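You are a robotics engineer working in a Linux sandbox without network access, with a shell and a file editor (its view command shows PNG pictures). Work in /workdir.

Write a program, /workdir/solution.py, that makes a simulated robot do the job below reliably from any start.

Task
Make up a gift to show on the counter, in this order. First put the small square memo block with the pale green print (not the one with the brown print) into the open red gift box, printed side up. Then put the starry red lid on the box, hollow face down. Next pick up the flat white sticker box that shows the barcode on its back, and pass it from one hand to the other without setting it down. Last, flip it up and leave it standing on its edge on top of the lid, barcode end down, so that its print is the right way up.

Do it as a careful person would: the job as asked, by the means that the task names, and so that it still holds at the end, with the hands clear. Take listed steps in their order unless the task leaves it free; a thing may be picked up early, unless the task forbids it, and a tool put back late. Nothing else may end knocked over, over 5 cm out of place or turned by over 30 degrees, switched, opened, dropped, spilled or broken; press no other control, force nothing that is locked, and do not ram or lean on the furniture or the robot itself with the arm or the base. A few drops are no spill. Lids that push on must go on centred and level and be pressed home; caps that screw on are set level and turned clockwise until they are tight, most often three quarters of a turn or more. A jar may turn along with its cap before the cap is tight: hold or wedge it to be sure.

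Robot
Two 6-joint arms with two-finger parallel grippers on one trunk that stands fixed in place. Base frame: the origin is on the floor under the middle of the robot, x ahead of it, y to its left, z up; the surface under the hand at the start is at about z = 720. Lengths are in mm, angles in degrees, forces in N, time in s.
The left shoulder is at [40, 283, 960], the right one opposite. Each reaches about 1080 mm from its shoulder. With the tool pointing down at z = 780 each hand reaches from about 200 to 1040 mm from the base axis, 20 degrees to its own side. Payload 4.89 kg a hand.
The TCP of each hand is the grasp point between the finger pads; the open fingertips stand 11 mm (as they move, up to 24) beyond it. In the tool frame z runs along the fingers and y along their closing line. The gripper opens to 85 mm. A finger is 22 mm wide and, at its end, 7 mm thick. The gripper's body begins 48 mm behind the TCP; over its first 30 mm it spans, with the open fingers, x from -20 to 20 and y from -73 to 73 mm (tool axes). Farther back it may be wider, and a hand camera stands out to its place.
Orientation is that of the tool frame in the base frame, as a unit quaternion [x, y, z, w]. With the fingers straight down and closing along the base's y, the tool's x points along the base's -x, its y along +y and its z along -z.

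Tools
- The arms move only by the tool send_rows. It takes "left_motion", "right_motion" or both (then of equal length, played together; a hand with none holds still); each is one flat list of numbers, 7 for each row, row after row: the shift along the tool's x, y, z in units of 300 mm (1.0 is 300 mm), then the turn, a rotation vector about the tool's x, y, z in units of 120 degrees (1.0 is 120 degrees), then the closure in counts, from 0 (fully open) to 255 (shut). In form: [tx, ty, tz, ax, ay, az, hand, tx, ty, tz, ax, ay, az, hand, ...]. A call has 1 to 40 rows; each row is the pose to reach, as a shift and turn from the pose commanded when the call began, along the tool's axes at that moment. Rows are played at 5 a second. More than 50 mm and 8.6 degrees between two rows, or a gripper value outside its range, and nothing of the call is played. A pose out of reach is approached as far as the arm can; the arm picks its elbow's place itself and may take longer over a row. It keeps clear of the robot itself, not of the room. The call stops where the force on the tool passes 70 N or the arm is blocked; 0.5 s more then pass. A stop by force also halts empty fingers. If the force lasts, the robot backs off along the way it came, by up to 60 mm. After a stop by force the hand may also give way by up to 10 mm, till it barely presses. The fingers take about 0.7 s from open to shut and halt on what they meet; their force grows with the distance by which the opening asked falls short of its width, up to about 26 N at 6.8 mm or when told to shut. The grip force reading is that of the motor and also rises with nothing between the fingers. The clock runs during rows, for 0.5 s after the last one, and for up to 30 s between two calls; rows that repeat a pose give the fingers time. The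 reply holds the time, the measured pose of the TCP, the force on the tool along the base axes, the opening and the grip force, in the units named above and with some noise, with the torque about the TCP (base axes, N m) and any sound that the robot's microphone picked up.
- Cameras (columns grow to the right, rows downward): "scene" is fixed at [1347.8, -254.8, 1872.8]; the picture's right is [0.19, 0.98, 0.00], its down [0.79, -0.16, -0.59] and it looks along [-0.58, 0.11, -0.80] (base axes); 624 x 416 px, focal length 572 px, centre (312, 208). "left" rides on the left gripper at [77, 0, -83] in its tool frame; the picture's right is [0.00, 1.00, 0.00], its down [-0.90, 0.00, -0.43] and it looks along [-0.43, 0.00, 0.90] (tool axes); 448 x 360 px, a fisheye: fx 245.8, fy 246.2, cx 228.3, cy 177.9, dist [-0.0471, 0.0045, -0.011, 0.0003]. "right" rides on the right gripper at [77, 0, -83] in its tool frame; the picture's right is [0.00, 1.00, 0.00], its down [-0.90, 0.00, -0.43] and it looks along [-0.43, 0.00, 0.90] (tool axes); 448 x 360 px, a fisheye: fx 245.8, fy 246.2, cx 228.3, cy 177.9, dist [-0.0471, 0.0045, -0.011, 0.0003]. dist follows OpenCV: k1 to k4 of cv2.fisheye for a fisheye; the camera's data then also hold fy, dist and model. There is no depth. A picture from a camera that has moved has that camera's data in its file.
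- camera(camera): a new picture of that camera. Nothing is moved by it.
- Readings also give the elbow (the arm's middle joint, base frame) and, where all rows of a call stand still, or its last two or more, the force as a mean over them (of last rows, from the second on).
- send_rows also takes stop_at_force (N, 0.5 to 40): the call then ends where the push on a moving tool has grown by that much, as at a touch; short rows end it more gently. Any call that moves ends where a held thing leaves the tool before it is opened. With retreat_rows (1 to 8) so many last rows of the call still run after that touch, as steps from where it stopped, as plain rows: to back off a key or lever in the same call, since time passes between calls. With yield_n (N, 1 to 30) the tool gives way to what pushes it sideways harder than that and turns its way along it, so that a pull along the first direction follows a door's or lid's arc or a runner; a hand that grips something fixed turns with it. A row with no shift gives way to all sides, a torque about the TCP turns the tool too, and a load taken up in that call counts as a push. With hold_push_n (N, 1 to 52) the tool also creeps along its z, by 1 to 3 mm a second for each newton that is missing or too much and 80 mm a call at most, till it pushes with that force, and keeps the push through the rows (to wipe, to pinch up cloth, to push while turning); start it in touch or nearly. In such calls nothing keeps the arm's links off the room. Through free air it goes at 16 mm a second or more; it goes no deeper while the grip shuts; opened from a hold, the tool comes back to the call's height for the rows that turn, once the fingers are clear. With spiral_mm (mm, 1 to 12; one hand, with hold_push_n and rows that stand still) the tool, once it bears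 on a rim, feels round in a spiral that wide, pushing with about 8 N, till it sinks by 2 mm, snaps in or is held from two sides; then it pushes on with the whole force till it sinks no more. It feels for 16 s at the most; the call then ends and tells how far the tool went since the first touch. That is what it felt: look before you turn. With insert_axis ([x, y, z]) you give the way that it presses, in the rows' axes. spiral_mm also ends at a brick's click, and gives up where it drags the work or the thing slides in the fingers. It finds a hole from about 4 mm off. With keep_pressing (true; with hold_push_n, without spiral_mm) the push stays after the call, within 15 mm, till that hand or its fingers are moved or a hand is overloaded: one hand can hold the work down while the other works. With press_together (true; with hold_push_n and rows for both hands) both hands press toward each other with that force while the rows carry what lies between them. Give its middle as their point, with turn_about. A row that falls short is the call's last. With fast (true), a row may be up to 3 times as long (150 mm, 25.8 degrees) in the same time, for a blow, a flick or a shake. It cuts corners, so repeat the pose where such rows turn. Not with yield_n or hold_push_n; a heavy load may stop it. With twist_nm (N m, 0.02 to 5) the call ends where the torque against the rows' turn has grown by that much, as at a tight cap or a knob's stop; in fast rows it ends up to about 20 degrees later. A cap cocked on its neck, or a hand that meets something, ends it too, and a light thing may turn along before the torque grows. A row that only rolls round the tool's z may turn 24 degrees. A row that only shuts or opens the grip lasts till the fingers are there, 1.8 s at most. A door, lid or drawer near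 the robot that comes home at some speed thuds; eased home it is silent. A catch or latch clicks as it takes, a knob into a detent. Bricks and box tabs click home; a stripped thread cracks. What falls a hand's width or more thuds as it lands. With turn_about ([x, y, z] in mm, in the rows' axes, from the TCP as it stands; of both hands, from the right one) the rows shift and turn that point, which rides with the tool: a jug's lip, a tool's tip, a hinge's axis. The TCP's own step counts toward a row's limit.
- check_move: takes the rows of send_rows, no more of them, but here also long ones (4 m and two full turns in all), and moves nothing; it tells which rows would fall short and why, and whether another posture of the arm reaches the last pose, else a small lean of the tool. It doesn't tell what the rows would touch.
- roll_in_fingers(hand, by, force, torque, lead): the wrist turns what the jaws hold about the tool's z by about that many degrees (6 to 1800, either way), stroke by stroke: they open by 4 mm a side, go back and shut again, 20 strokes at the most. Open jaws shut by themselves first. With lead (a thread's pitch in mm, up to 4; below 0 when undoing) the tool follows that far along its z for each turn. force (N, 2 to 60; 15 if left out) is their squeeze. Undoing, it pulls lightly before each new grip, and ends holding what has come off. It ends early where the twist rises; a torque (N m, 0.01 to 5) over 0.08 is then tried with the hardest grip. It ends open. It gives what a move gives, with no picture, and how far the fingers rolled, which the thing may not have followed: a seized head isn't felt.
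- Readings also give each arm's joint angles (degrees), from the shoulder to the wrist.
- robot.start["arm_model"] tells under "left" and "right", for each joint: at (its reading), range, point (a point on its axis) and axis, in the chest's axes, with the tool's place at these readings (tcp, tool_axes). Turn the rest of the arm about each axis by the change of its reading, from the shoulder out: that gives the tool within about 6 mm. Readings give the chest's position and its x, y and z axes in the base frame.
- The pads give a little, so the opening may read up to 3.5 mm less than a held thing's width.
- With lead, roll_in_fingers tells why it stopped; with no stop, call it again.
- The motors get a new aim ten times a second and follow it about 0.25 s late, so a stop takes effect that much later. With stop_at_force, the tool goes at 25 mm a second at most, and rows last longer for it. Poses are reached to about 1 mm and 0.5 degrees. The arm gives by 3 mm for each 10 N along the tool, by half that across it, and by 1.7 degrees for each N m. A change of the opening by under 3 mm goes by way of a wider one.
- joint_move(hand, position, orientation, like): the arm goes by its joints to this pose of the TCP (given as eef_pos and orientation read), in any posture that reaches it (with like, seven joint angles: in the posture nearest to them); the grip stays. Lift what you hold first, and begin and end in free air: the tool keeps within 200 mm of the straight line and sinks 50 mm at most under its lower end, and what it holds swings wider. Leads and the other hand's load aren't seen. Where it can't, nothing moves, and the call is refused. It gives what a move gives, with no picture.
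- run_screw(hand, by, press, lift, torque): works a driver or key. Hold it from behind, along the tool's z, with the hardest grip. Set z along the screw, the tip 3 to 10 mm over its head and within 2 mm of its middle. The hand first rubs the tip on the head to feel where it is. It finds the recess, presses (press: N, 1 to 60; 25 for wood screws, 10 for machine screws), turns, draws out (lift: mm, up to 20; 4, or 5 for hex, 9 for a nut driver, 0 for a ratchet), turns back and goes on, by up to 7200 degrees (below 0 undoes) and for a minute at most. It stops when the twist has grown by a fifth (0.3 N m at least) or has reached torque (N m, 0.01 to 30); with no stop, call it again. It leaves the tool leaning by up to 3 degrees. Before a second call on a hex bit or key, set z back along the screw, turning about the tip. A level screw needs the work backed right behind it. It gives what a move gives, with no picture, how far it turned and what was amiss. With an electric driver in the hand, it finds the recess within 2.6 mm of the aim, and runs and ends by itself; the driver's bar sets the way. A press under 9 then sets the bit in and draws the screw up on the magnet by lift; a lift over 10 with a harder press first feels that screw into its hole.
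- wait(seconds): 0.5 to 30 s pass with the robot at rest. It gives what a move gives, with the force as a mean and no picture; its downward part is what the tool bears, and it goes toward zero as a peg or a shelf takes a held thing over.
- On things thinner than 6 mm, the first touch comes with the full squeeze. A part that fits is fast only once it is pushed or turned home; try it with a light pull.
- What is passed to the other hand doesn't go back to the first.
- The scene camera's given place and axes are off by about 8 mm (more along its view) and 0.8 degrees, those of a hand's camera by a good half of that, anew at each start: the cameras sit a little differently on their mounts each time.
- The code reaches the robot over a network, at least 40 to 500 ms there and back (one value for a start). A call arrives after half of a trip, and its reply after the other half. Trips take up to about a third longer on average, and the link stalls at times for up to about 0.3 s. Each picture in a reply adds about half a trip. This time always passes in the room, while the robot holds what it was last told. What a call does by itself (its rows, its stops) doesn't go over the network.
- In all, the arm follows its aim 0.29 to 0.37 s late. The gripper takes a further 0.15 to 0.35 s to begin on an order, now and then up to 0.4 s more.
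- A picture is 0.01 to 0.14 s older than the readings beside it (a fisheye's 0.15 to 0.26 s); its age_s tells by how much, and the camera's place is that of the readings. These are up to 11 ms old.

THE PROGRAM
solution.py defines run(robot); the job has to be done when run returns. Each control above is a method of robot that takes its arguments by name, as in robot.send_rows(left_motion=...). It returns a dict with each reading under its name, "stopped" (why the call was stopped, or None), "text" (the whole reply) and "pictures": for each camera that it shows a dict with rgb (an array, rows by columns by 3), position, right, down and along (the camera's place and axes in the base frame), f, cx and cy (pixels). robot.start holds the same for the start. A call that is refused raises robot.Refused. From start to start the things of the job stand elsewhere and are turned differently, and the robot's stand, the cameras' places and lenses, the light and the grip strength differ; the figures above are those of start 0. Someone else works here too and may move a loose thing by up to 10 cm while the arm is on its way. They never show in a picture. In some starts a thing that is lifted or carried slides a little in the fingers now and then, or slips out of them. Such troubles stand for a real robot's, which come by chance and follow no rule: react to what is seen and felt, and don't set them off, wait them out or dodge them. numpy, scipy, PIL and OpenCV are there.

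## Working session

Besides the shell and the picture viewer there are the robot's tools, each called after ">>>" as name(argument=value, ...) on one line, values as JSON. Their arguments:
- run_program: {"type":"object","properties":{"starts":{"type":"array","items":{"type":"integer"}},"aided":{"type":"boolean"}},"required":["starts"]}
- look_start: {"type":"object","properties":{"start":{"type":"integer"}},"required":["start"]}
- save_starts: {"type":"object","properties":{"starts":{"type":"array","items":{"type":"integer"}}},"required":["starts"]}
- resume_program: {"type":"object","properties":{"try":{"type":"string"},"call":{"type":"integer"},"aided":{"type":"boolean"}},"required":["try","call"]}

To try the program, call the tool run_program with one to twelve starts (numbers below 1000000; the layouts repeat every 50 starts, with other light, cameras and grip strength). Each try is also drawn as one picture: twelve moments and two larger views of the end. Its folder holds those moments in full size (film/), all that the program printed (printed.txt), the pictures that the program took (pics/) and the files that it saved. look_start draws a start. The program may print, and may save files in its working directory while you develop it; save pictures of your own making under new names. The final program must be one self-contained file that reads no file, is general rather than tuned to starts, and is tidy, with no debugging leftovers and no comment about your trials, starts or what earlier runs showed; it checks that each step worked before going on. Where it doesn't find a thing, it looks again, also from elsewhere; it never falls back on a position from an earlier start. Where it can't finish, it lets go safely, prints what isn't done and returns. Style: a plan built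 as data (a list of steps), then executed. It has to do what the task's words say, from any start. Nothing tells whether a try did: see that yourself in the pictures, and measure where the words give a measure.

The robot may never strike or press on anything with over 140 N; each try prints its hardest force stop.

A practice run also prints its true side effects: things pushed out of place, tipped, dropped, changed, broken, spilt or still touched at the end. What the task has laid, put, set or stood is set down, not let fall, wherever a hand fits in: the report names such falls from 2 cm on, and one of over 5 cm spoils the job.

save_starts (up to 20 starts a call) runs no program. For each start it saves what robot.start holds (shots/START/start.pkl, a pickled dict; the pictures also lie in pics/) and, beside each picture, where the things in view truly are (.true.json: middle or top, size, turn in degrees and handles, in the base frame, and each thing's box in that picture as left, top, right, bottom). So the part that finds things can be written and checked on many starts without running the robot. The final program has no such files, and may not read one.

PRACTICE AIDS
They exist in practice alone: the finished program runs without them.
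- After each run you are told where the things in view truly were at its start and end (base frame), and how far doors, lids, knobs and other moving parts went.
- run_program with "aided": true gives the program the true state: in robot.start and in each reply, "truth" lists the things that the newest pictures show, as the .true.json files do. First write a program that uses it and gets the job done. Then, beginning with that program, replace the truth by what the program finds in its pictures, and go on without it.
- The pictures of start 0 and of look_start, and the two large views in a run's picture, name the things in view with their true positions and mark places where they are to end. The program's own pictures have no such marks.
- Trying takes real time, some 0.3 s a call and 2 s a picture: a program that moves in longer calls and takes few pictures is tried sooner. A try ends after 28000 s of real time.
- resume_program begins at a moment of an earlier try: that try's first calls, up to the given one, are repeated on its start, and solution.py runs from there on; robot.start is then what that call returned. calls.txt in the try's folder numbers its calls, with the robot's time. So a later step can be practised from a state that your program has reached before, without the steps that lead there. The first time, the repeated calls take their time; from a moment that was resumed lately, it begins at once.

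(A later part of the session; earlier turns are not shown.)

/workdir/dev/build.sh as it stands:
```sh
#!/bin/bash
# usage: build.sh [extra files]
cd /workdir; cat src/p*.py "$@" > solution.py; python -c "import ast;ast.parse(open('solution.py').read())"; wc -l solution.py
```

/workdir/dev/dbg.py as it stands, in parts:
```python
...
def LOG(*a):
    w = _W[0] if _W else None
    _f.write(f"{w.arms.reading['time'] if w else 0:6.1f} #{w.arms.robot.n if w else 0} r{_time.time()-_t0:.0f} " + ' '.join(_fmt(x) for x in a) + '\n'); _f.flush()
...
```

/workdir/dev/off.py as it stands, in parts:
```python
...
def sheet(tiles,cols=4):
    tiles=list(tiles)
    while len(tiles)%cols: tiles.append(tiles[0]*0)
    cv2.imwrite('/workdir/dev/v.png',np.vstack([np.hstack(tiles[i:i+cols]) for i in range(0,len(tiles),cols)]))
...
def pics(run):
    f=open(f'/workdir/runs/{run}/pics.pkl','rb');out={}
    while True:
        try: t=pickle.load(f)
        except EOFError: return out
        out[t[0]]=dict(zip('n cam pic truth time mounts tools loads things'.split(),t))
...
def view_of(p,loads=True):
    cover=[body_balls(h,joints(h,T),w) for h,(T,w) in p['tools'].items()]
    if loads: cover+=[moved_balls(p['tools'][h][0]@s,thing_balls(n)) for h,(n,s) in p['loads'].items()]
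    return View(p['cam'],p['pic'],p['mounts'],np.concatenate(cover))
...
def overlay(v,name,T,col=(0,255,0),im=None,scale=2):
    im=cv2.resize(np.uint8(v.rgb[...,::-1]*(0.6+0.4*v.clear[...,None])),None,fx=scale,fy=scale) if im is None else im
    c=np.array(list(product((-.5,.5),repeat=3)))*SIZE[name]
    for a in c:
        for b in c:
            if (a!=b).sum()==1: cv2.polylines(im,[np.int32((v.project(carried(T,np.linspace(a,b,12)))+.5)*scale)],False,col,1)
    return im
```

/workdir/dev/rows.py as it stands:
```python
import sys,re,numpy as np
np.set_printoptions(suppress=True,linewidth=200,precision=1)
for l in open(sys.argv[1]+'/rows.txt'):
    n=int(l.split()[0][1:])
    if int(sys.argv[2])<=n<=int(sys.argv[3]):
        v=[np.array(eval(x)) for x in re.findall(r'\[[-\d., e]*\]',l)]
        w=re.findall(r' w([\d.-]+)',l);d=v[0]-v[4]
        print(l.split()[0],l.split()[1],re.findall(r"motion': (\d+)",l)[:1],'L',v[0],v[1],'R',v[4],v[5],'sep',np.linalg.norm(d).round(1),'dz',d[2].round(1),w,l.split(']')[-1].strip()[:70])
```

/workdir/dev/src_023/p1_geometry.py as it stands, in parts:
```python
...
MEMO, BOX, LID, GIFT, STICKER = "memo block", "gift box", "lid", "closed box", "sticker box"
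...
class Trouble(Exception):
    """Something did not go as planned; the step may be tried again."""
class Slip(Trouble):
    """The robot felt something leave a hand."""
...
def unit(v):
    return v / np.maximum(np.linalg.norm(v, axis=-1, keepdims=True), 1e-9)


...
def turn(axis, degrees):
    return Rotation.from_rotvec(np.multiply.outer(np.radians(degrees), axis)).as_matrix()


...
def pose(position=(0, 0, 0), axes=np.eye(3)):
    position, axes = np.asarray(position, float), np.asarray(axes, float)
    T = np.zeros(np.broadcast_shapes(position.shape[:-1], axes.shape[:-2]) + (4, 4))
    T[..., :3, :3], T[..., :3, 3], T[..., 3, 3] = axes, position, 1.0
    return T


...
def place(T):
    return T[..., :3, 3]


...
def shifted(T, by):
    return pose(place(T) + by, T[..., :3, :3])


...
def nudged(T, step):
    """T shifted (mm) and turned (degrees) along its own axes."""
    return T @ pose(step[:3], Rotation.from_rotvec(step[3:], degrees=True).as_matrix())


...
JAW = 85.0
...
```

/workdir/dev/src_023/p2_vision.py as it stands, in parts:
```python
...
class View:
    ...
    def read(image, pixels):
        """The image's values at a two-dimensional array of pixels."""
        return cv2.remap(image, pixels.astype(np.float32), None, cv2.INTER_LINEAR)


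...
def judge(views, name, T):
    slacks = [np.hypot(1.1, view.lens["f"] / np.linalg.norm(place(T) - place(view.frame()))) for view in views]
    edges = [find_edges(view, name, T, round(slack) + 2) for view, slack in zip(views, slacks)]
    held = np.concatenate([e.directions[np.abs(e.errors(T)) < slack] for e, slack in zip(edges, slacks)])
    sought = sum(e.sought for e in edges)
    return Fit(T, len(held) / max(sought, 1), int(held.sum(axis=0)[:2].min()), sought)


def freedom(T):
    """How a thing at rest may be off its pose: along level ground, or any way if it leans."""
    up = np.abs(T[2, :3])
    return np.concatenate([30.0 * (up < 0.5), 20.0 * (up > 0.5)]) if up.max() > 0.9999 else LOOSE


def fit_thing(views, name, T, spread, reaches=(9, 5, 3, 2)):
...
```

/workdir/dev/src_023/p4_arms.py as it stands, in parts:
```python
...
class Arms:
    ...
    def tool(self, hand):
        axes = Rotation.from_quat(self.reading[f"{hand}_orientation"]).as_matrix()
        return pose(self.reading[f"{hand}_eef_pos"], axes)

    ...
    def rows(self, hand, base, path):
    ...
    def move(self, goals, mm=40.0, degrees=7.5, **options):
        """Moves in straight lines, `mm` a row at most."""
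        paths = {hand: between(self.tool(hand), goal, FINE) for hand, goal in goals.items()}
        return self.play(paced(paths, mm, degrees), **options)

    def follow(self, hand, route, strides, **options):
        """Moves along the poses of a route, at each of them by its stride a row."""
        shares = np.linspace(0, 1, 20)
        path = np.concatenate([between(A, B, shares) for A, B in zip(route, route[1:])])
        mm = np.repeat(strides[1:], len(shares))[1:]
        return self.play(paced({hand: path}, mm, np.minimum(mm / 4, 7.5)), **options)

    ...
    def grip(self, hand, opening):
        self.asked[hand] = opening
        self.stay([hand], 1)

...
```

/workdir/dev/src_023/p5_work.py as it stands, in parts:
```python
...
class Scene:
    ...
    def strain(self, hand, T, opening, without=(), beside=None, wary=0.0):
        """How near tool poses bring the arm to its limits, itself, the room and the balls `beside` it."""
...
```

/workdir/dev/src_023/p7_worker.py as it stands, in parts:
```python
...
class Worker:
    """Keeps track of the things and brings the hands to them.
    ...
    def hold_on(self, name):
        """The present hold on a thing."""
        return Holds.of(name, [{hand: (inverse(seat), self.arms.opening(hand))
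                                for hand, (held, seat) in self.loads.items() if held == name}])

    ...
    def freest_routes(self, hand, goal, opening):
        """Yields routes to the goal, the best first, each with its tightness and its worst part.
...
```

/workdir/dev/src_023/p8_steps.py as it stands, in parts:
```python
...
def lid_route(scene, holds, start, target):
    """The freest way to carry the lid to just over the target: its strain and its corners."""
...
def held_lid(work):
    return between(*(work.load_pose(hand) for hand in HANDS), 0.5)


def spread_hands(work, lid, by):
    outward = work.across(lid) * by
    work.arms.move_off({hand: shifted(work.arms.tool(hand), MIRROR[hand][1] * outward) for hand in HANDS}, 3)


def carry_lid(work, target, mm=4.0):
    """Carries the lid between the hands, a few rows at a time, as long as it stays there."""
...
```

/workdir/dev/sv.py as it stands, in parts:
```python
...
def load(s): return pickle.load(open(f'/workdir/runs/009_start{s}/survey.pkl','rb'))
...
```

View /workdir/runs/023_start71/film.png

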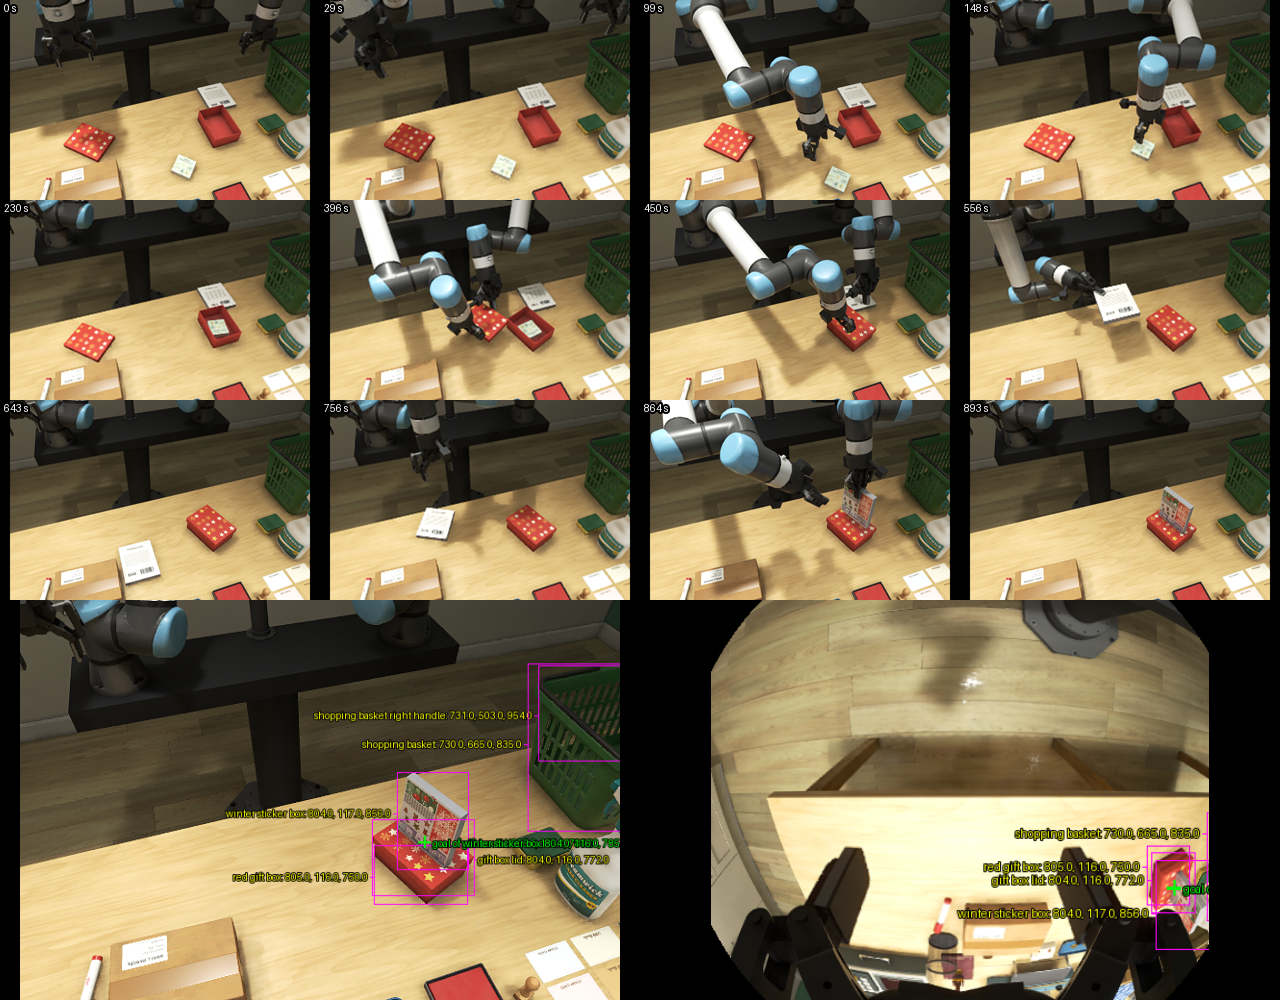

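```bash
cd /workdir; export OMP_NUM_THREADS=1 OPENBLAS_NUM_THREADS=1; awk '$2=="#283" || $2=="#279" || $2=="#280" || $2=="#281" || $2=="#282" || $2=="#335"|| $2=="#336"|| $2=="#337"' runs/023_start71/log.txt | cut -c1-330; python dev/rows.py runs/023_start71 272 284;  python dev/rows.py runs/023_start71 330 338; echo; awk '$2=="#152" || $2=="#153" || $2=="#154"' runs/023_start70/log.txt | cut -c1-300
```

```text
 592.6 #279 r1180 ===== stand the sticker box on the lid {closed box:[[804.6, 115.0, 751.0] h20.5 z[0.0, 0.0, 1.0]]}
 592.6 #279 r1180 find_lost  -> None
 592.6 #280 r1182 route right 0.00 43 0.01
 598.8 #281 r1191 travel  right [[420.0, -470.0, 1080.0] h180.0 z[0.0, 0.0, -1.0]] 85.00 -> None
 598.8 #282 r1193 route left 0.00 66 0.26
 598.8 #283 r1199 STOP stopped in row 16 (left hand): the held thing left the tool; the commanded pose is now the measured one
 598.8 #283 r1199 SOUND : thud
 603.4 #283 r1199 !! travel  left [[785.8, 107.6, 960.1] h20.9 z[0.47, 0.18, -0.86]] -> stopped in row 16 (left hand): the held thing left the tool; the commanded pose is now the measured one
 732.8 #335 r1370 find_lost  -> None
 732.8 #336 r1371 route left 0.04 71 0.04
 732.8 #337 r1377 STOP stopped in row 18 (left hand): the held thing left the tool; the commanded pose is now the measured one
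 737.6 #337 r1377 !! travel  left [[823.9, 122.8, 960.5] h20.2 z[0.47, 0.17, -0.87]] -> stopped in row 18 (left hand): the held thing left the tool; the commanded pose is now the measured one
#273 579.5 ['40'] L [ 666.3 -141.5  963. ] [-0.8  0.  -0.4] R [ 739.6 -242.2  928.6] [ 0.  -0.5 -0.6] sep 129.2 dz 34.4 ['43.5', '17.1'] 
#274 580.8 ['2'] L [ 683.1 -149.2  928.6] [ 0.1 -0.3  1.1] R [ 739.6 -242.1  928.6] [ 0.3  0.2 -0.5] sep 108.7 dz 0.0 ['43.5', '17.1'] 
#275 584.9 ['16'] L [ 740.3 -181.1  928.2] [-0.3 -0.9 -0.8] R [ 739.6 -242.1  928.6] [ 0.   0.5 -0.4] sep 61.0 dz -0.4 ['43.5', '17.1'] 
#276 587.2 ['1'] L [ 740.3 -181.1  928.5] [ 0.6 -0.5 -0.1] R [ 739.6 -242.1  928.6] [-0.5 -1.2 -0.7] sep 61.0 dz -0.1 ['17.7', '17.1'] 
#277 588.5 ['2'] L [ 740.3 -181.1  928.4] [0.1 0.7 0.3] R [ 739.6 -242.1  928.5] [ 0.7 -0.4 -0.2] sep 61.0 dz -0.1 ['17.7', '17.1'] 
#278 590.1 ['1'] L [ 740.3 -181.1  928.3] [-0.3 -0.1  0.8] R [ 739.6 -242.1  928.5] [-0.7  0.5 -1. ] sep 61.0 dz -0.2 ['18.0', '44.3'] 
#279 592.6 ['8'] L [ 740.2 -181.2  928.3] [ 0.1  0.3 -0.3] R [ 688.  -281.5  928.3] [ 0.2 -0.3 -0.2] sep 113.1 dz 0.0 ['18.0', '44.3'] 
#281 598.8 ['22'] L [ 740.2 -181.   928.2] [ 0.5 -0.3 -0.5] R [ 418.  -470.  1081.6] [ 1.1 -0.7  0.6] sep 459.2 dz -153.4 ['18.0', '85.3'] 
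#283 603.4 ['40'] L [ 809.4 -115.2  937.1] [ 0.5 -0.1  0.7] R [ 418.5 -470.1 1081.3] [-0.2  0.4  0.2] sep 547.3 dz -144.2 ['14.6', '85.3'] stopped in row 16 (left hand): the held thing left the tool; the comma
#284 604.9 ['1'] L [ 809.2 -115.6  936.6] [-0.6  0.  -0.3] R [ 418.4 -470.  1081.4] [-0.4  0.6 -0.5] sep 547.1 dz -144.8 ['34.4', '85.3'] 
#330 721.6 ['12'] L [ 466.8 -176.   728.4] [0.  0.  0.2] R [ 420.2 -470.1 1080.7] [-0.4 -0.2 -1. ] sep 461.3 dz -352.3 ['44.8', '85.0'] 
#331 723.1 ['3'] L [ 475.3 -178.9  728.4] [ 0.8  0.5 -0.4] R [ 420.3 -470.  1080.6] [-0.4 -0.7 -0.5] sep 460.2 dz -352.2 ['44.8', '85.0'] 
#332 726.7 ['14'] L [ 521.9 -208.3  729.9] [0.4 0.5 0.2] R [ 420.3 -470.  1080.6] [-0.1  0.   0.2] sep 449.2 dz -350.7 ['44.8', '85.0'] 
#333 729.0 ['1'] L [ 521.7 -208.2  729.5] [-0.5 -0.4  0.5] R [ 420.3 -470.  1080.6] [0.8 0.3 0.1] sep 449.5 dz -351.1 ['17.6', '85.0'] 
#334 730.3 ['2'] L [ 521.7 -208.2  729.5] [-0.4  0.  -0.5] R [ 420.3 -470.  1080.6] [-0.1 -1.  -0.2] sep 449.5 dz -351.1 ['17.6', '85.0'] 
#335 732.8 ['8'] L [ 521.9 -208.3  779.1] [ 0.2 -1.   0. ] R [ 420.3 -470.  1080.6] [-0.4 -0.2  0. ] sep 412.0 dz -301.5 ['17.6', '85.0'] 
#337 737.6 ['40'] L [ 665.5 -170.6  874.9] [ 0.  -0.1  0.7] R [ 420.4 -470.  1080.6] [-0.5  0.6 -0.4] sep 438.2 dz -205.7 ['14.3', '85.0'] stopped in row 18 (left hand): the held thing left the tool; the comma
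#338 739.1 ['1'] L [ 665.6 -170.4  873.6] [0.6 0.  0.2] R [ 420.3 -470.  1080.6] [ 0.3 -1.  -0.1] sep 439.1 dz -207.0 ['34.3', '85.0'] 

 294.9 #152 r628    truth left ift box lid [823.0, 127.0, 772.0] -29.0 0; ed gift box [824.0, 127.0, 750.0] 151.0 0; sticker box [641.0, 230.0, 729.0] -90.0 90; memo block [1078.0, -230.0, 731.0] -86.0 0
 294.9 #153 r631    truth right ift box lid [823.0, 127.0, 772.0] -29.0 0; ed gift box [824.0, 127.0, 750.0] 151.0 0; sticker box [641.0, 230.0, 729.0] -90.0 90; memo block [1078.0, -230.0, 731.0] -86.0 0
 294.9 #154 r633    truth scene ift box lid [823.0, 127.0, 772.0] -29.0 0; ed gift box [824.0, 127.0, 750.0] 151.0 0; sticker box [641.0, 230.0, 729.0] -90.0 90; memo block [1078.0, -230.0, 731.0] -86.0 0
 294.9 #154 r634 locate  closed box [left,right] -> False [[823.4, 124.9, 751.0] h150.3 z[0.0, 0.0, 1.0]]
 294.9 #154 r635 locate  closed box [left,right,scene] -> False [[823.4, 124.9, 751.0] h150.3 z[0.0, 0.0, 1.0]]
 294.9 #154 r635 !! glance  closed box [left,right] -> the closed box is not where it was
```

```bash
cd /workdir; export OMP_NUM_THREADS=1 OPENBLAS_NUM_THREADS=1; ls runs/023_start71; python - <<'E'
import re,glob,numpy as np
for d in sorted(glob.glob('/workdir/runs/02[123]_start*')):
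    g={'m':[],'s':[]}
    for l in open(d+'/rows.txt'):
        for w,f in re.findall(r' w([\d.]+) g([-\d.]+)',l):
            w,f=float(w),float(f)
            if 15.5<w<19 and f>3: g['s'].append((w,f))
            if 66<w<72 and f>10: g['m'].append((w,f))
    print(d[-11:],{k:np.median(v,axis=0).round(1).tolist() if v else None for k,v in g.items()}, 'slips', sum('left the tool' in l for l in open(d+'/rows.txt')))
E
cat > /tmp/t7.py <<'E'
exec(open('/workdir/dev/off.py').read())
run='023_start70';P=pics(run);V=[view_of(P[n]) for n in (152,153,154)];T=P[154]['things'][GIFT]
f=fit_thing(V[:2],GIFT,T,freedom(T));print(f, [judge([v],GIFT,f.pose) for v in V])
sheet([cv2.resize(overlay(v,GIFT,T),(672,540)) for v in V],3)
E
python /tmp/t7.py | grep -o "support=[0-9.]*\|firmness=[0-9]*\|sought=[0-9]*" | tr '\n' ' '
```

```text
calls.txt
film
film.png
log.txt
pics
pics.pkl
printed.txt
rows.txt
scene.pkl
solution.py
021_start11 {'m': [70.0, 40.8], 's': [17.5, 15.6]} slips 4
021_start22 {'m': [70.2, 34.7], 's': [17.2, 14.9]} slips 1
021_start23 {'m': [70.3, 25.6], 's': [17.7, 12.3]} slips 1
021_start24 {'m': [70.1, 29.7], 's': [17.5, 11.5]} slips 1
021_start25 {'m': [70.2, 40.7], 's': [17.9, 12.2]} slips 1
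021_start26 {'m': [69.7, 29.8], 's': [17.4, 11.5]} slips 1
021_start27 {'m': [70.1, 34.7], 's': [17.5, 14.7]} slips 0
021_start28 {'m': [70.3, 22.8], 's': [17.7, 7.0]} slips 1
021_start29 {'m': [70.0, 41.7], 's': [16.9, 14.8]} slips 0
022_start50 {'m': [70.0, 33.1], 's': [17.7, 12.4]} slips 1
022_start51 {'m': [69.6, 26.8], 's': [17.9, 8.9]} slips 1
022_start52 {'m': [70.1, 41.8], 's': [17.8, 11.6]} slips 2
022_start53 {'m': [69.8, 27.0], 's': [17.8, 8.5]} slips 1
022_start54 {'m': [70.1, 20.0], 's': [17.9, 6.5]} slips 2
022_start55 {'m': [70.0, 33.2], 's': [17.6, 9.9]} slips 1
022_start56 {'m': [69.7, 31.8], 's': [17.6, 12.2]} slips 1
022_start57 {'m': [70.0, 29.0], 's': None} slips 0
022_start58 {'m': [70.1, 24.6], 's': [17.6, 9.5]} slips 1
022_start59 {'m': [70.1, 29.8], 's': [17.6, 11.2]} slips 1
022_start60 {'m': [69.9, 33.7], 's': [17.2, 15.2]} slips 0
022_start62 {'m': [69.9, 37.8], 's': [17.7, 11.2]} slips 0
023_start57 {'m': [69.8, 28.8], 's': [17.6, 11.2]} slips 0
023_start61 {'m': [69.9, 28.0], 's': [17.7, 10.6]} slips 1
023_start63 {'m': [70.0, 44.8], 's': [17.5, 13.9]} slips 0
023_start64 {'m': [69.8, 24.8], 's': [17.7, 9.6]} slips 1
023_start65 {'m': [70.0, 30.7], 's': [17.8, 9.8]} slips 0
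023_start66 {'m': [69.9, 39.7], 's': [17.5, 11.7]} slips 1
023_start67 {'m': [69.9, 22.0], 's': [17.7, 8.4]} slips 1
023_start68 {'m': [69.8, 43.7], 's': [17.5, 12.9]} slips 0
023_start69 {'m': [70.1, 34.6], 's': [17.5, 13.3]} slips 0
023_start70 {'m': [69.8, 19.7], 's': [17.4, 10.2]} slips 1
023_start71 {'m': [70.1, 23.9], 's': [17.5, 9.3]} slips 3
023_start72 {'m': [70.0, 35.8], 's': [17.7, 10.4]} slips 1
support=0.5774647887323944 firmness=36 sought=142 support=0.8591549295774648 firmness=19 sought=71 support=0.29577464788732394 firmness=4 sought=71 support=1.0 firmness=9 sought=24 
```

View /workdir/dev/v.png

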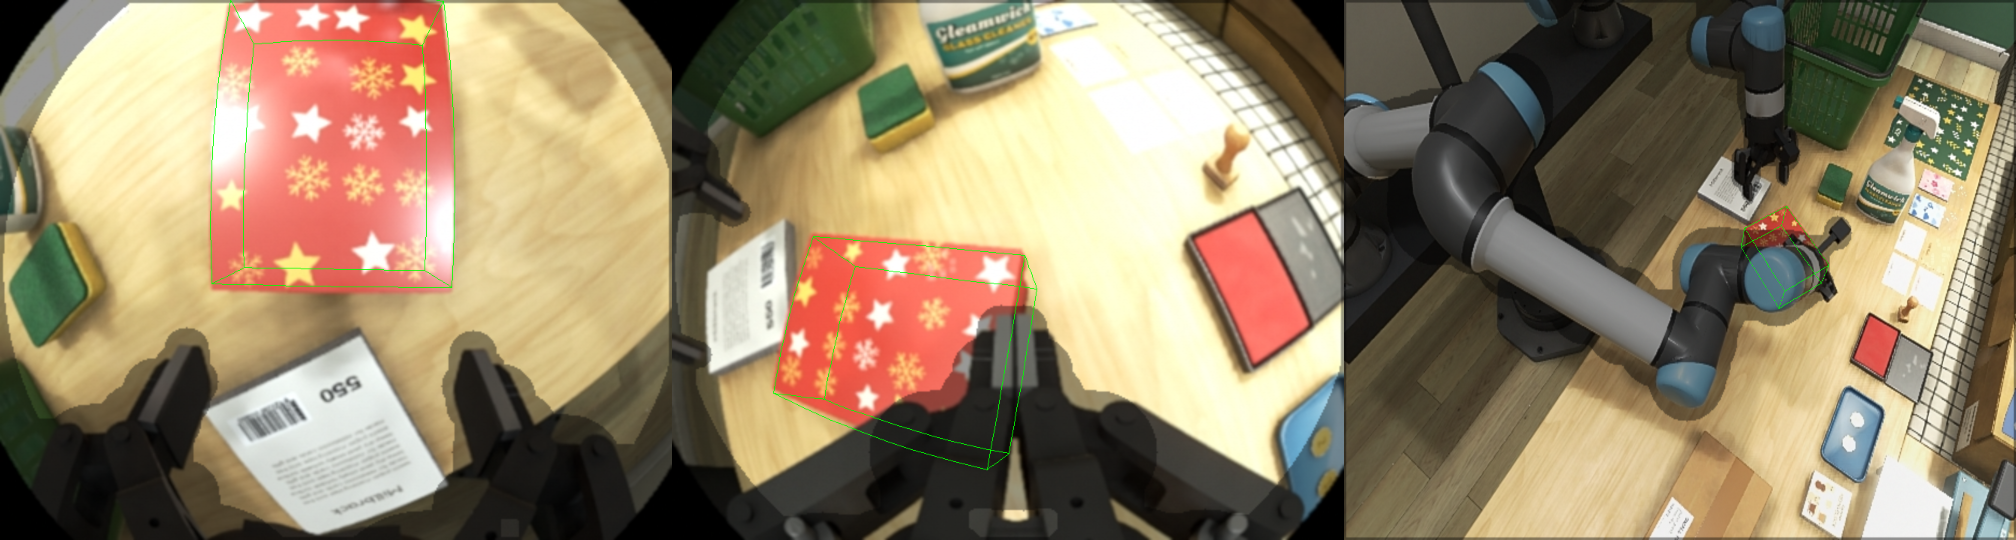

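```bash
cd /workdir; export OMP_NUM_THREADS=1 OPENBLAS_NUM_THREADS=1; cat > dev/inject.py <<'E'

# ---- development only: faults of my own making, to exercise the recovery code
import os as _os, json as _json
_case = _json.load(open('/workdir/dev/cases.json')).get(_os.getcwd().split('start')[-1], [])
_done = set()
def _once(k):
    c = next((c for c in _case if c[0] == k), None)
    if c is None or k in _done: return None
    _done.add(k); LOG('!! INJECT', c); return c
_mb = measure_box
def measure_box(work):
    _mb(work)
    for c in _case:
        if c[0] == 'seat': work._off = c[1:]
_eor = ease_over_rim
def ease_over_rim(work, seat):
    if c := _once('seat'): seat = nudged(seat, [c[1], c[2], 0, 0, 0, c[3]])
    if _once('aside'): raise Trouble('injected')
    return _eor(work, seat)
_bl = bring_lid
def bring_lid(work, target):
    if c := _once('liddrop'):
        corners = lid_route(work.scene, work.hold_on(LID), held_lid(work), target)[1]
        carry_lid(work, corners[0]); carry_lid(work, corners[1]) if c[1] < 150 else None
        way = unit((place(corners[0]) - place(corners[2])) * [1, 1, 0])
        carry_lid(work, shifted(corners[2], way * c[1]))
        spread_hands(work, held_lid(work), 14)
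        raise Trouble('the lid slipped from between the hands')
    _bl(work, target)
_tr = Worker.travel
def _travel(work, hand, goal, opening=None):
    name = work.loads.get(hand, [None])[0]; arms = work.arms
    def drop():
        arms.grip(hand, JAW if name == MEMO else 60); raise Slip('injected slip')
    if name == MEMO and (c := _once('memoflip')):
        T = arms.tool(hand); arms.move({hand: shifted(T, 90 * Z)})
        T = arms.tool(hand)
        opts = [T @ pose(axes=turn(Y, s * c[1])) for s in (1, -1)]
        arms.move({hand: min(opts, key=lambda G: float(work.scene.strain(hand, G[None], JAW)[0]))}); drop()
    if name == MEMO and (c := _once('memorim')):
        _tr(work, hand, shifted(goal, work.scene.things[BOX][:3, :3] @ [c[1], c[2], c[3]])); drop()
    if name == STICKER and work.receiver == hand and (c := _once('stickerdrop')):
        route = next(work.freest_routes(hand, goal, 20))[0]; k = max(2, int(len(route) * c[1]))
        arms.follow(hand, route[:k], np.full(k, 25.0)); drop()
    if name == STICKER and work.receiver is None and (c := _once('stickerearly')):
        route = next(work.freest_routes(hand, goal, 20))[0]; k = max(2, int(len(route) * c[1]))
        arms.follow(hand, route[:k], np.full(k, 25.0)); drop()
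    return _tr(work, hand, goal, opening)
Worker.travel = _travel
E
cat > dev/cases.json <<'E'
{"100":[["seat",4,0,0],["stickerdrop",0.5]],
 "101":[["seat",0,-4,0],["stickerdrop",0.7]],
 "102":[["aside"],["stickerdrop",0.85]],
 "103":[["memoflip",70],["stickerdrop",1.0]],
 "104":[["memorim",0,50,-10],["seat",3,3,2.5]],
 "105":[["liddrop",130],["stickerearly",0.1]],
 "106":[["liddrop",70],["stickerearly",0.6]],
 "108":[["liddrop",15]],
 "109":[["memorim",60,0,-10],["stickerdrop",0.95]],
 "110":[["memoflip",95]]}
E
dev/build.sh dev/dbg.py dev/inject.py
```

```text
2295 solution.py
```

>>> run_program(starts=[100,101,102,103,104,105,106,108,109,110], aided=true)

```text
start 100: the program ran to its end; ended at 614 s after 304 calls; force stops 0; side effects: none; picture: runs/024_start100/film.png
truly, at the start (base frame, mm): memo block middle [860.0, 27.0, 731.0], turned 90.0 degrees; red gift box top [753.0, 30.0, 721.0], turned 93.0 degrees; gift box lid middle [637.0, -379.0, 730.0], turned -119.0 degrees; red gift box middle [753.0, 30.0, 750.0], turned 93.0 degrees; winter sticker box middle [641.0, 230.0, 729.0], turned -90.0 degrees; shopping basket right handle middle [731.0, 503.0, 954.0], turned to 90.0 degrees (shut 90.0, open -12.0); spray bottle trigger middle [928.0, 375.0, 945.0], turned to -0.0 degrees (shut 0.0, open 20.0); sponge middle [855.0, 370.0, 736.0]; spray bottle middle [965.0, 375.0, 855.0], turned 0.0 degrees
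truly, at the end (base frame, mm): gift box lid middle [751.0, 31.0, 772.0], turned -87.0 degrees; red gift box middle [753.0, 30.0, 750.0], turned 93.0 degrees; winter sticker box middle [754.0, 32.0, 856.0], turned 94.0 degrees; shopping basket right handle middle [731.0, 503.0, 954.0], turned to 90.0 degrees (shut 90.0, open -12.0); shopping basket middle [730.0, 665.0, 835.0], turned -90.0 degrees
truly, parts that move: shopping basket right handle turns from 90 (shut) to -12 (open) degrees: 90 at the start, 90 to 90 on the way, 90 at the end; spray bottle trigger turns from 0 (shut) to 20 (open) degrees: -0 at the start, -0 to -0 on the way, -0 at the end; shopping basket left handle turns from 90 (shut) to -12 (open) degrees: 90 at the start, 90 to 90 on the way, 90 at the end
stand the sticker box on the lid: injected slip
The gift is made up.

start 101: the program ran to its end; ended at 947 s after 487 calls; force stops 0; side effects: winter box was dropped, not set down; winter sticker box was let fall 13 cm into its place; picture: runs/024_start101/film.png
truly, at the start (base frame, mm): memo block middle [826.0, -62.0, 731.0], turned -81.0 degrees; red gift box top [878.0, 56.0, 721.0], turned 173.0 degrees; gift box lid middle [682.0, -393.0, 730.0], turned -170.0 degrees; red gift box middle [878.0, 56.0, 750.0], turned 173.0 degrees; winter sticker box middle [641.0, 230.0, 729.0], turned -90.0 degrees; shopping basket right handle middle [731.0, 503.0, 954.0], turned to 90.0 degrees (shut 90.0, open -12.0); parcel middle [910.0, -370.0, 755.0], turned -93.0 degrees; sponge middle [855.0, 370.0, 736.0]; marker pen middle [882.0, -525.0, 729.0], turned -15.0 degrees
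truly, at the end (base frame, mm): red gift box top [878.0, 55.0, 721.0], turned 173.0 degrees; gift box lid middle [877.0, 55.0, 772.0], turned 172.0 degrees; red gift box middle [878.0, 55.0, 750.0], turned 173.0 degrees; winter sticker box middle [778.0, -62.0, 759.0], turned -11.0 degrees; shopping basket right handle middle [731.0, 503.0, 954.0], turned to 90.0 degrees (shut 90.0, open -12.0); shopping basket middle [730.0, 665.0, 835.0], turned -90.0 degrees
truly, parts that move: shopping basket right handle turns from 90 (shut) to -12 (open) degrees: 90 at the start, 90 to 90 on the way, 90 at the end; spray bottle trigger turns from 0 (shut) to 20 (open) degrees: -0 at the start, -0 to -0 on the way, -0 at the end; shopping basket left handle turns from 90 (shut) to -12 (open) degrees: 90 at the start, 90 to 90 on the way, 90 at the end; sealer arm turns from -18 (shut) to 0 (open) degrees: -18 at the start, -18 to -18 on the way, -18 at the end
put the memo block into the gift box: the right hand missed the memo block
stand the sticker box on the lid: injected slip
stand the sticker box on the lid: the sticker box is not where it was
stand the sticker box on the lid: the sticker box is not where it was
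stand the sticker box on the lid: the sticker box is not where it was
Not done: stand the sticker box on the lid

start 102: the program ran to its end; ended at 860 s after 432 calls; force stops 0; side effects: none; picture: runs/024_start102/film.png
truly, at the start (base frame, mm): memo block middle [735.0, 53.0, 731.0], turned 124.0 degrees; red gift box top [887.0, 171.0, 721.0], turned -121.0 degrees; gift box lid middle [749.0, -109.0, 730.0], turned -105.0 degrees; red gift box middle [887.0, 171.0, 750.0], turned -121.0 degrees; winter sticker box middle [691.0, 280.0, 729.0], turned -90.0 degrees; shopping basket right handle middle [781.0, 553.0, 954.0], turned to 90.0 degrees (shut 90.0, open -12.0); spray bottle trigger middle [978.0, 425.0, 945.0], turned to -0.0 degrees (shut 0.0, open 20.0); sponge middle [905.0, 420.0, 736.0]; shopping basket middle [780.0, 715.0, 835.0], turned -90.0 degrees; spray bottle middle [1015.0, 425.0, 855.0], turned 0.0 degrees
truly, at the end (base frame, mm): gift box lid middle [848.0, 173.0, 772.0], turned 59.0 degrees; red gift box middle [849.0, 172.0, 750.0], turned -121.0 degrees; winter sticker box middle [850.0, 174.0, 856.0], turned -120.0 degrees; shopping basket right handle middle [781.0, 553.0, 954.0], turned to 90.0 degrees (shut 90.0, open -12.0)
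truly, parts that move: shopping basket right handle turns from 90 (shut) to -12 (open) degrees: 90 at the start, 90 to 90 on the way, 90 at the end; spray bottle trigger turns from 0 (shut) to 20 (open) degrees: -0 at the start, -0 to -0 on the way, -0 at the end; shopping basket left handle turns from 90 (shut) to -12 (open) degrees: 90 at the start, 90 to 90 on the way, 90 at the end
put the lid on the gift box: injected
stand the sticker box on the lid: injected slip
The gift is made up.

start 103: the program ran to its end; ended at 759 s after 335 calls; force stops 0; side effects: basket was pushed out of place; winter sticker box was let fall 5 cm into its place; picture: runs/024_start103/film.png
truly, at the start (base frame, mm): memo block middle [1000.0, 190.0, 731.0], turned 40.0 degrees; red gift box top [769.0, 86.0, 721.0], turned 160.0 degrees; gift box lid middle [908.0, -92.0, 730.0], turned 21.0 degrees; red gift box middle [769.0, 86.0, 750.0], turned 160.0 degrees; winter sticker box middle [691.0, 280.0, 729.0], turned -90.0 degrees; shopping basket right handle middle [781.0, 553.0, 954.0], turned to 90.0 degrees (shut 90.0, open -12.0); sponge middle [905.0, 420.0, 736.0]; spray bottle middle [1015.0, 425.0, 855.0], turned 0.0 degrees; shopping basket middle [780.0, 715.0, 835.0], turned -90.0 degrees
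truly, at the end (base frame, mm): red gift box top [770.0, 85.0, 721.0], turned 160.0 degrees; gift box lid middle [768.0, 86.0, 772.0], turned -20.0 degrees; red gift box middle [770.0, 85.0, 750.0], turned 160.0 degrees; winter sticker box middle [761.0, 88.0, 856.0], turned -19.0 degrees; shopping basket right handle middle [669.0, 744.0, 954.0], turned to 90.0 degrees (shut 90.0, open -12.0)
truly, parts that move: shopping basket right handle turns from 90 (shut) to -12 (open) degrees: 90 at the start, 90 to 90 on the way, 90 at the end; spray bottle trigger turns from 0 (shut) to 20 (open) degrees: -0 at the start, -0 to -0 on the way, -0 at the end; shopping basket left handle turns from 90 (shut) to -12 (open) degrees: 90 at the start, 90 to 90 on the way, 90 at the end; sealer arm turns from -18 (shut) to 0 (open) degrees: -18 at the start, -18 to -18 on the way, -18 at the end
put the memo block into the gift box: injected slip
put the memo block into the gift box: no free way for the left hand
put the memo block into the gift box: no free way for the left hand
put the memo block into the gift box: no free way for the left hand
stand the sticker box on the lid: injected slip
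The gift is made up.

start 104: the program ran to its end; ended at 962 s after 470 calls; force stops 0; side effects: memo block tipped; memo block was dropped, not set down; memo block was let fall 7 cm into its place; picture: runs/024_start104/film.png
truly, at the start (base frame, mm): memo block middle [768.0, 105.0, 731.0], turned -70.0 degrees; red gift box top [709.0, -132.0, 721.0], turned -65.0 degrees; gift box lid middle [700.0, -442.0, 730.0], turned 74.0 degrees; red gift box middle [709.0, -132.0, 750.0], turned -65.0 degrees; winter sticker box middle [641.0, 230.0, 729.0], turned -90.0 degrees; parcel middle [910.0, -370.0, 755.0], turned -93.0 degrees; shopping basket right handle middle [731.0, 503.0, 954.0], turned to 90.0 degrees (shut 90.0, open -12.0); marker pen middle [882.0, -525.0, 729.0], turned -15.0 degrees
truly, at the end (base frame, mm): gift box lid middle [747.0, -130.0, 772.0], turned 96.0 degrees; red gift box middle [747.0, -131.0, 750.0], turned -84.0 degrees; winter sticker box middle [749.0, -130.0, 856.0], turned -84.0 degrees; shopping basket right handle middle [731.0, 503.0, 954.0], turned to 90.0 degrees (shut 90.0, open -12.0); shopping basket middle [730.0, 665.0, 835.0], turned -90.0 degrees
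truly, parts that move: shopping basket right handle turns from 90 (shut) to -12 (open) degrees: 90 at the start, 90 to 90 on the way, 90 at the end; spray bottle trigger turns from 0 (shut) to 20 (open) degrees: -0 at the start, -0 to -0 on the way, -0 at the end; shopping basket left handle turns from 90 (shut) to -12 (open) degrees: 90 at the start, 90 to 90 on the way, 90 at the end
put the memo block into the gift box: the right hand missed the memo block
put the memo block into the gift box: injected slip
put the lid on the gift box: the lid does not go over the rim
The gift is made up.

start 105: the program ran to its end; ended at 721 s after 384 calls; force stops 0; side effects: gift box lid was let fall 2 cm into its place; picture: runs/024_start105/film.png
truly, at the start (base frame, mm): memo block middle [920.0, -58.0, 731.0], turned -110.0 degrees; red gift box top [702.0, -63.0, 721.0], turned -87.0 degrees; gift box lid middle [718.0, -303.0, 730.0], turned -30.0 degrees; red gift box middle [702.0, -63.0, 750.0], turned -87.0 degrees; winter sticker box middle [691.0, 230.0, 729.0], turned -90.0 degrees; shopping basket right handle middle [781.0, 503.0, 954.0], turned to 90.0 degrees (shut 90.0, open -12.0); spray bottle trigger middle [978.0, 375.0, 945.0], turned to -0.0 degrees (shut 0.0, open 20.0); sponge middle [905.0, 370.0, 736.0]; spray bottle middle [1015.0, 375.0, 855.0], turned 0.0 degrees
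truly, at the end (base frame, mm): gift box lid middle [736.0, -62.0, 781.0], turned 74.0 degrees; red gift box middle [737.0, -57.0, 750.0], turned -107.0 degrees; winter sticker box middle [691.0, 230.0, 729.0], turned -90.0 degrees; shopping basket right handle middle [781.0, 503.0, 954.0], turned to 90.0 degrees (shut 90.0, open -12.0)
truly, parts that move: shopping basket right handle turns from 90 (shut) to -12 (open) degrees: 90 at the start, 90 to 90 on the way, 90 at the end; spray bottle trigger turns from 0 (shut) to 20 (open) degrees: -0 at the start, -0 to -0 on the way, -0 at the end; shopping basket left handle turns from 90 (shut) to -12 (open) degrees: 90 at the start, 90 to 90 on the way, 90 at the end
put the lid on the gift box: a hand met something on its way
put the lid on the gift box: the lid slipped from between the hands
put the lid on the gift box: the closed box is not where it was
press the lid home: the closed box is not where it was
Not done: press the lid home; pick up the sticker box; pass the sticker box to the other hand; stand the sticker box on the lid

start 106: the program ran to its end; ended at 1754 s after 854 calls; force stops 0; side effects: winter box on the floor; winter box was dropped, not set down; winter sticker box was let fall 90 cm into its place; picture: runs/024_start106/film.png
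truly, at the start (base frame, mm): memo block middle [789.0, 192.0, 731.0], turned -28.0 degrees; red gift box top [637.0, 111.0, 721.0], turned 94.0 degrees; gift box lid middle [651.0, -222.0, 730.0], turned -105.0 degrees; red gift box middle [637.0, 111.0, 750.0], turned 94.0 degrees; winter sticker box middle [591.0, 280.0, 729.0], turned -90.0 degrees; shopping basket right handle middle [681.0, 553.0, 954.0], turned to 90.0 degrees (shut 90.0, open -12.0); spray bottle trigger middle [878.0, 425.0, 945.0], turned to -0.0 degrees (shut 0.0, open 20.0); shopping basket middle [680.0, 715.0, 835.0], turned -90.0 degrees; sponge middle [805.0, 420.0, 736.0]; parcel middle [860.0, -320.0, 755.0], turned -93.0 degrees; spray bottle middle [915.0, 425.0, 855.0], turned 0.0 degrees; shopping basket left handle middle [681.0, 877.0, 954.0], turned to 90.0 degrees (shut 90.0, open -12.0)
truly, at the end (base frame, mm): gift box lid middle [637.0, 100.0, 780.0], turned -86.0 degrees; red gift box middle [637.0, 112.0, 750.0], turned 94.0 degrees; winter sticker box middle [381.0, 349.0, 9.0], turned 73.0 degrees; shopping basket right handle middle [681.0, 553.0, 954.0], turned to 90.0 degrees (shut 90.0, open -12.0); shopping basket middle [680.0, 715.0, 835.0], turned -90.0 degrees
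truly, parts that move: shopping basket right handle turns from 90 (shut) to -12 (open) degrees: 90 at the start, 90 to 90 on the way, 90 at the end; spray bottle trigger turns from 0 (shut) to 20 (open) degrees: -0 at the start, -0 to -0 on the way, -0 at the end; shopping basket left handle turns from 90 (shut) to -12 (open) degrees: 90 at the start, 90 to 90 on the way, 90 at the end
put the memo block into the gift box: stopped in row 16 (left hand): the held thing left the tool; the commanded pose is now the measured one
put the memo block into the gift box: stopped in row 8 (left hand): the held thing left the tool; the commanded pose is now the measured one
put the lid on the gift box: the lid slipped from between the hands
put the lid on the gift box: the closed box is not where it was
pass the sticker box to the other hand: injected slip
pass the sticker box to the other hand: the sticker box is not found
pass the sticker box to the other hand: the sticker box is not found
pass the sticker box to the other hand: the sticker box is not found
pass the sticker box to the other hand: the sticker box is not found
pass the sticker box to the other hand: the sticker box is not found
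pass the sticker box to the other hand: the sticker box is not found
pass the sticker box to the other hand: the sticker box is not found
pass the sticker box to the other hand: the sticker box is not found
pass the sticker box to the other hand: the sticker box is not found
Not done: pass the sticker box to the other hand; stand the sticker box on the lid

start 108: the program ran to its end; ended at 777 s after 375 calls; force stops 0; side effects: gift lid is still touched; picture: runs/024_start108/film.png
truly, at the start (base frame, mm): memo block middle [946.0, -33.0, 731.0], turned 100.0 degrees; red gift box top [734.0, -105.0, 721.0], turned -86.0 degrees; gift box lid middle [658.0, -421.0, 730.0], turned -61.0 degrees; red gift box middle [734.0, -105.0, 750.0], turned -86.0 degrees; winter sticker box middle [641.0, 280.0, 729.0], turned -90.0 degrees; parcel middle [910.0, -320.0, 755.0], turned -93.0 degrees; marker pen middle [882.0, -475.0, 729.0], turned -15.0 degrees
truly, at the end (base frame, mm): memo block middle [759.0, -12.0, 735.0], turned -86.0 degrees; red gift box top [752.0, -14.0, 721.0], turned -86.0 degrees; gift box lid middle [724.0, -240.0, 780.0], turned -108.0 degrees; red gift box middle [752.0, -14.0, 750.0], turned -86.0 degrees; winter sticker box middle [641.0, 280.0, 729.0], turned -90.0 degrees; parcel middle [910.0, -320.0, 755.0], turned -93.0 degrees; marker pen middle [882.0, -475.0, 729.0], turned -15.0 degrees; pen pot middle [1000.0, -478.0, 769.0], turned -90.0 degrees; empty tape core middle [1070.0, -350.0, 730.0], turned -90.0 degrees; memo block middle [1078.0, -180.0, 731.0], turned -86.0 degrees; two-unit coin middle [1082.0, -70.0, 725.0], turned -60.0 degrees; coin dish middle [1082.0, -50.0, 727.0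], turned -90.0 degrees; embossing press middle [1162.0, -440.0, 743.0], turned -90.0 degrees; embossing lever middle [1177.0, -440.0, 797.0], turned to -30.0 degrees (shut -30.0, open 0.0)
truly, parts that move: shopping basket right handle turns from 90 (shut) to -12 (open) degrees: 90 at the start, 90 to 90 on the way, 90 at the end; spray bottle trigger turns from 0 (shut) to 20 (open) degrees: -0 at the start, -0 to -0 on the way, -0 at the end; shopping basket left handle turns from 90 (shut) to -12 (open) degrees: 90 at the start, 90 to 90 on the way, 90 at the end; sealer time dial turns from -60 (shut) to 60 (open) degrees: -60 at the start, -60 to -60 on the way, -60 at the end; sealer arm turns from -18 (shut) to 0 (open) degrees: -18 at the start, -18 to -18 on the way, -18 at the end; embossing lever turns from -30 (shut) to 0 (open) degrees: -30 at the start, -30 to -30 on the way, -30 at the end
put the memo block into the gift box: stopped in row 12 (right hand): the held thing left the tool; the commanded pose is now the measured one
put the lid on the gift box: the lid slipped from between the hands
put the lid on the gift box: nothing bears the lid
put the lid on the gift box: nothing bears the lid
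put the lid on the gift box: nothing bears the lid
put the lid on the gift box: nothing bears the lid
put the lid on the gift box: no way to set the lid down
put the lid on the gift box: no way to set the lid down
put the lid on the gift box: no way to set the lid down
put the lid on the gift box: no way to set the lid down
put the lid on the gift box: no way to set the lid down
take the hands away: no way to set the lid down
take the hands away: no way to set the lid down
take the hands away: no way to set the lid down
take the hands away: no way to set the lid down
Not done: put the lid on the gift box; press the lid home; pick up the sticker box; pass the sticker box to the other hand; stand the sticker box on the lid

start 109: the program ran to its end; ended at 656 s after 330 calls; force stops 0; side effects: memo block tipped; memo block was dropped, not set down; winter box was dropped, not set down; memo block was let fall 6 cm into its place; winter sticker box was let fall 5 cm into its place; picture: runs/024_start109/film.png
truly, at the start (base frame, mm): memo block middle [808.0, -151.0, 731.0], turned 40.0 degrees; red gift box top [631.0, 47.0, 721.0], turned -168.0 degrees; gift box lid middle [662.0, -450.0, 730.0], turned 172.0 degrees; red gift box middle [631.0, 47.0, 750.0], turned -168.0 degrees; winter sticker box middle [641.0, 230.0, 729.0], turned -90.0 degrees; shopping basket right handle middle [731.0, 503.0, 954.0], turned to 90.0 degrees (shut 90.0, open -12.0); spray bottle trigger middle [928.0, 375.0, 945.0], turned to -0.0 degrees (shut 0.0, open 20.0); sponge middle [855.0, 370.0, 736.0]; parcel middle [910.0, -370.0, 755.0], turned -93.0 degrees; spray bottle middle [965.0, 375.0, 855.0], turned 0.0 degrees; marker pen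 middle [882.0, -525.0, 729.0], turned -15.0 degrees; pen pot middle [1000.0, -528.0, 769.0], turned -90.0 degrees
truly, at the end (base frame, mm): gift box lid middle [630.0, 48.0, 772.0], turned -168.0 degrees; red gift box middle [631.0, 47.0, 750.0], turned -168.0 degrees; winter sticker box middle [648.0, 44.0, 856.0], turned -165.0 degrees; shopping basket right handle middle [731.0, 503.0, 954.0], turned to 90.0 degrees (shut 90.0, open -12.0); shopping basket middle [730.0, 665.0, 835.0], turned -90.0 degrees
truly, parts that move: shopping basket right handle turns from 90 (shut) to -12 (open) degrees: 90 at the start, 90 to 90 on the way, 90 at the end; spray bottle trigger turns from 0 (shut) to 20 (open) degrees: -0 at the start, -0 to -0 on the way, -0 at the end; shopping basket left handle turns from 90 (shut) to -12 (open) degrees: 90 at the start, 90 to 90 on the way, 90 at the end
put the memo block into the gift box: stopped in row 8 (right hand): the held thing left the tool; the commanded pose is now the measured one
put the memo block into the gift box: injected slip
stand the sticker box on the lid: injected slip
The gift is made up.

start 110: the program ran to its end; ended at 783 s after 398 calls; force stops 0; side effects: none; picture: runs/024_start110/film.png
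truly, at the start (base frame, mm): memo block middle [808.0, -116.0, 731.0], turned 117.0 degrees; red gift box top [912.0, 80.0, 721.0], turned 48.0 degrees; gift box lid middle [754.0, -421.0, 730.0], turned 126.0 degrees; red gift box middle [912.0, 80.0, 750.0], turned 48.0 degrees; winter sticker box middle [691.0, 180.0, 729.0], turned -90.0 degrees; shopping basket right handle middle [781.0, 453.0, 954.0], turned to 90.0 degrees (shut 90.0, open -12.0); spray bottle trigger middle [978.0, 325.0, 945.0], turned to -0.0 degrees (shut 0.0, open 20.0)
truly, at the end (base frame, mm): gift box lid middle [885.0, 54.0, 772.0], turned 48.0 degrees; red gift box middle [886.0, 54.0, 750.0], turned 48.0 degrees; winter sticker box middle [886.0, 56.0, 856.0], turned 34.0 degrees; shopping basket right handle middle [781.0, 453.0, 954.0], turned to 90.0 degrees (shut 90.0, open -12.0)
truly, parts that move: shopping basket right handle turns from 90 (shut) to -12 (open) degrees: 90 at the start, 90 to 90 on the way, 90 at the end; spray bottle trigger turns from 0 (shut) to 20 (open) degrees: -0 at the start, -0 to -0 on the way, -0 at the end; shopping basket left handle turns from 90 (shut) to -12 (open) degrees: 90 at the start, 90 to 90 on the way, 90 at the end
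put the memo block into the gift box: the memo block is not in the left hand
put the memo block into the gift box: the left hand missed the memo block
put the memo block into the gift box: stopped in row 1 (left hand): the held thing left the tool; the commanded pose is now the measured one
The gift is made up.
```

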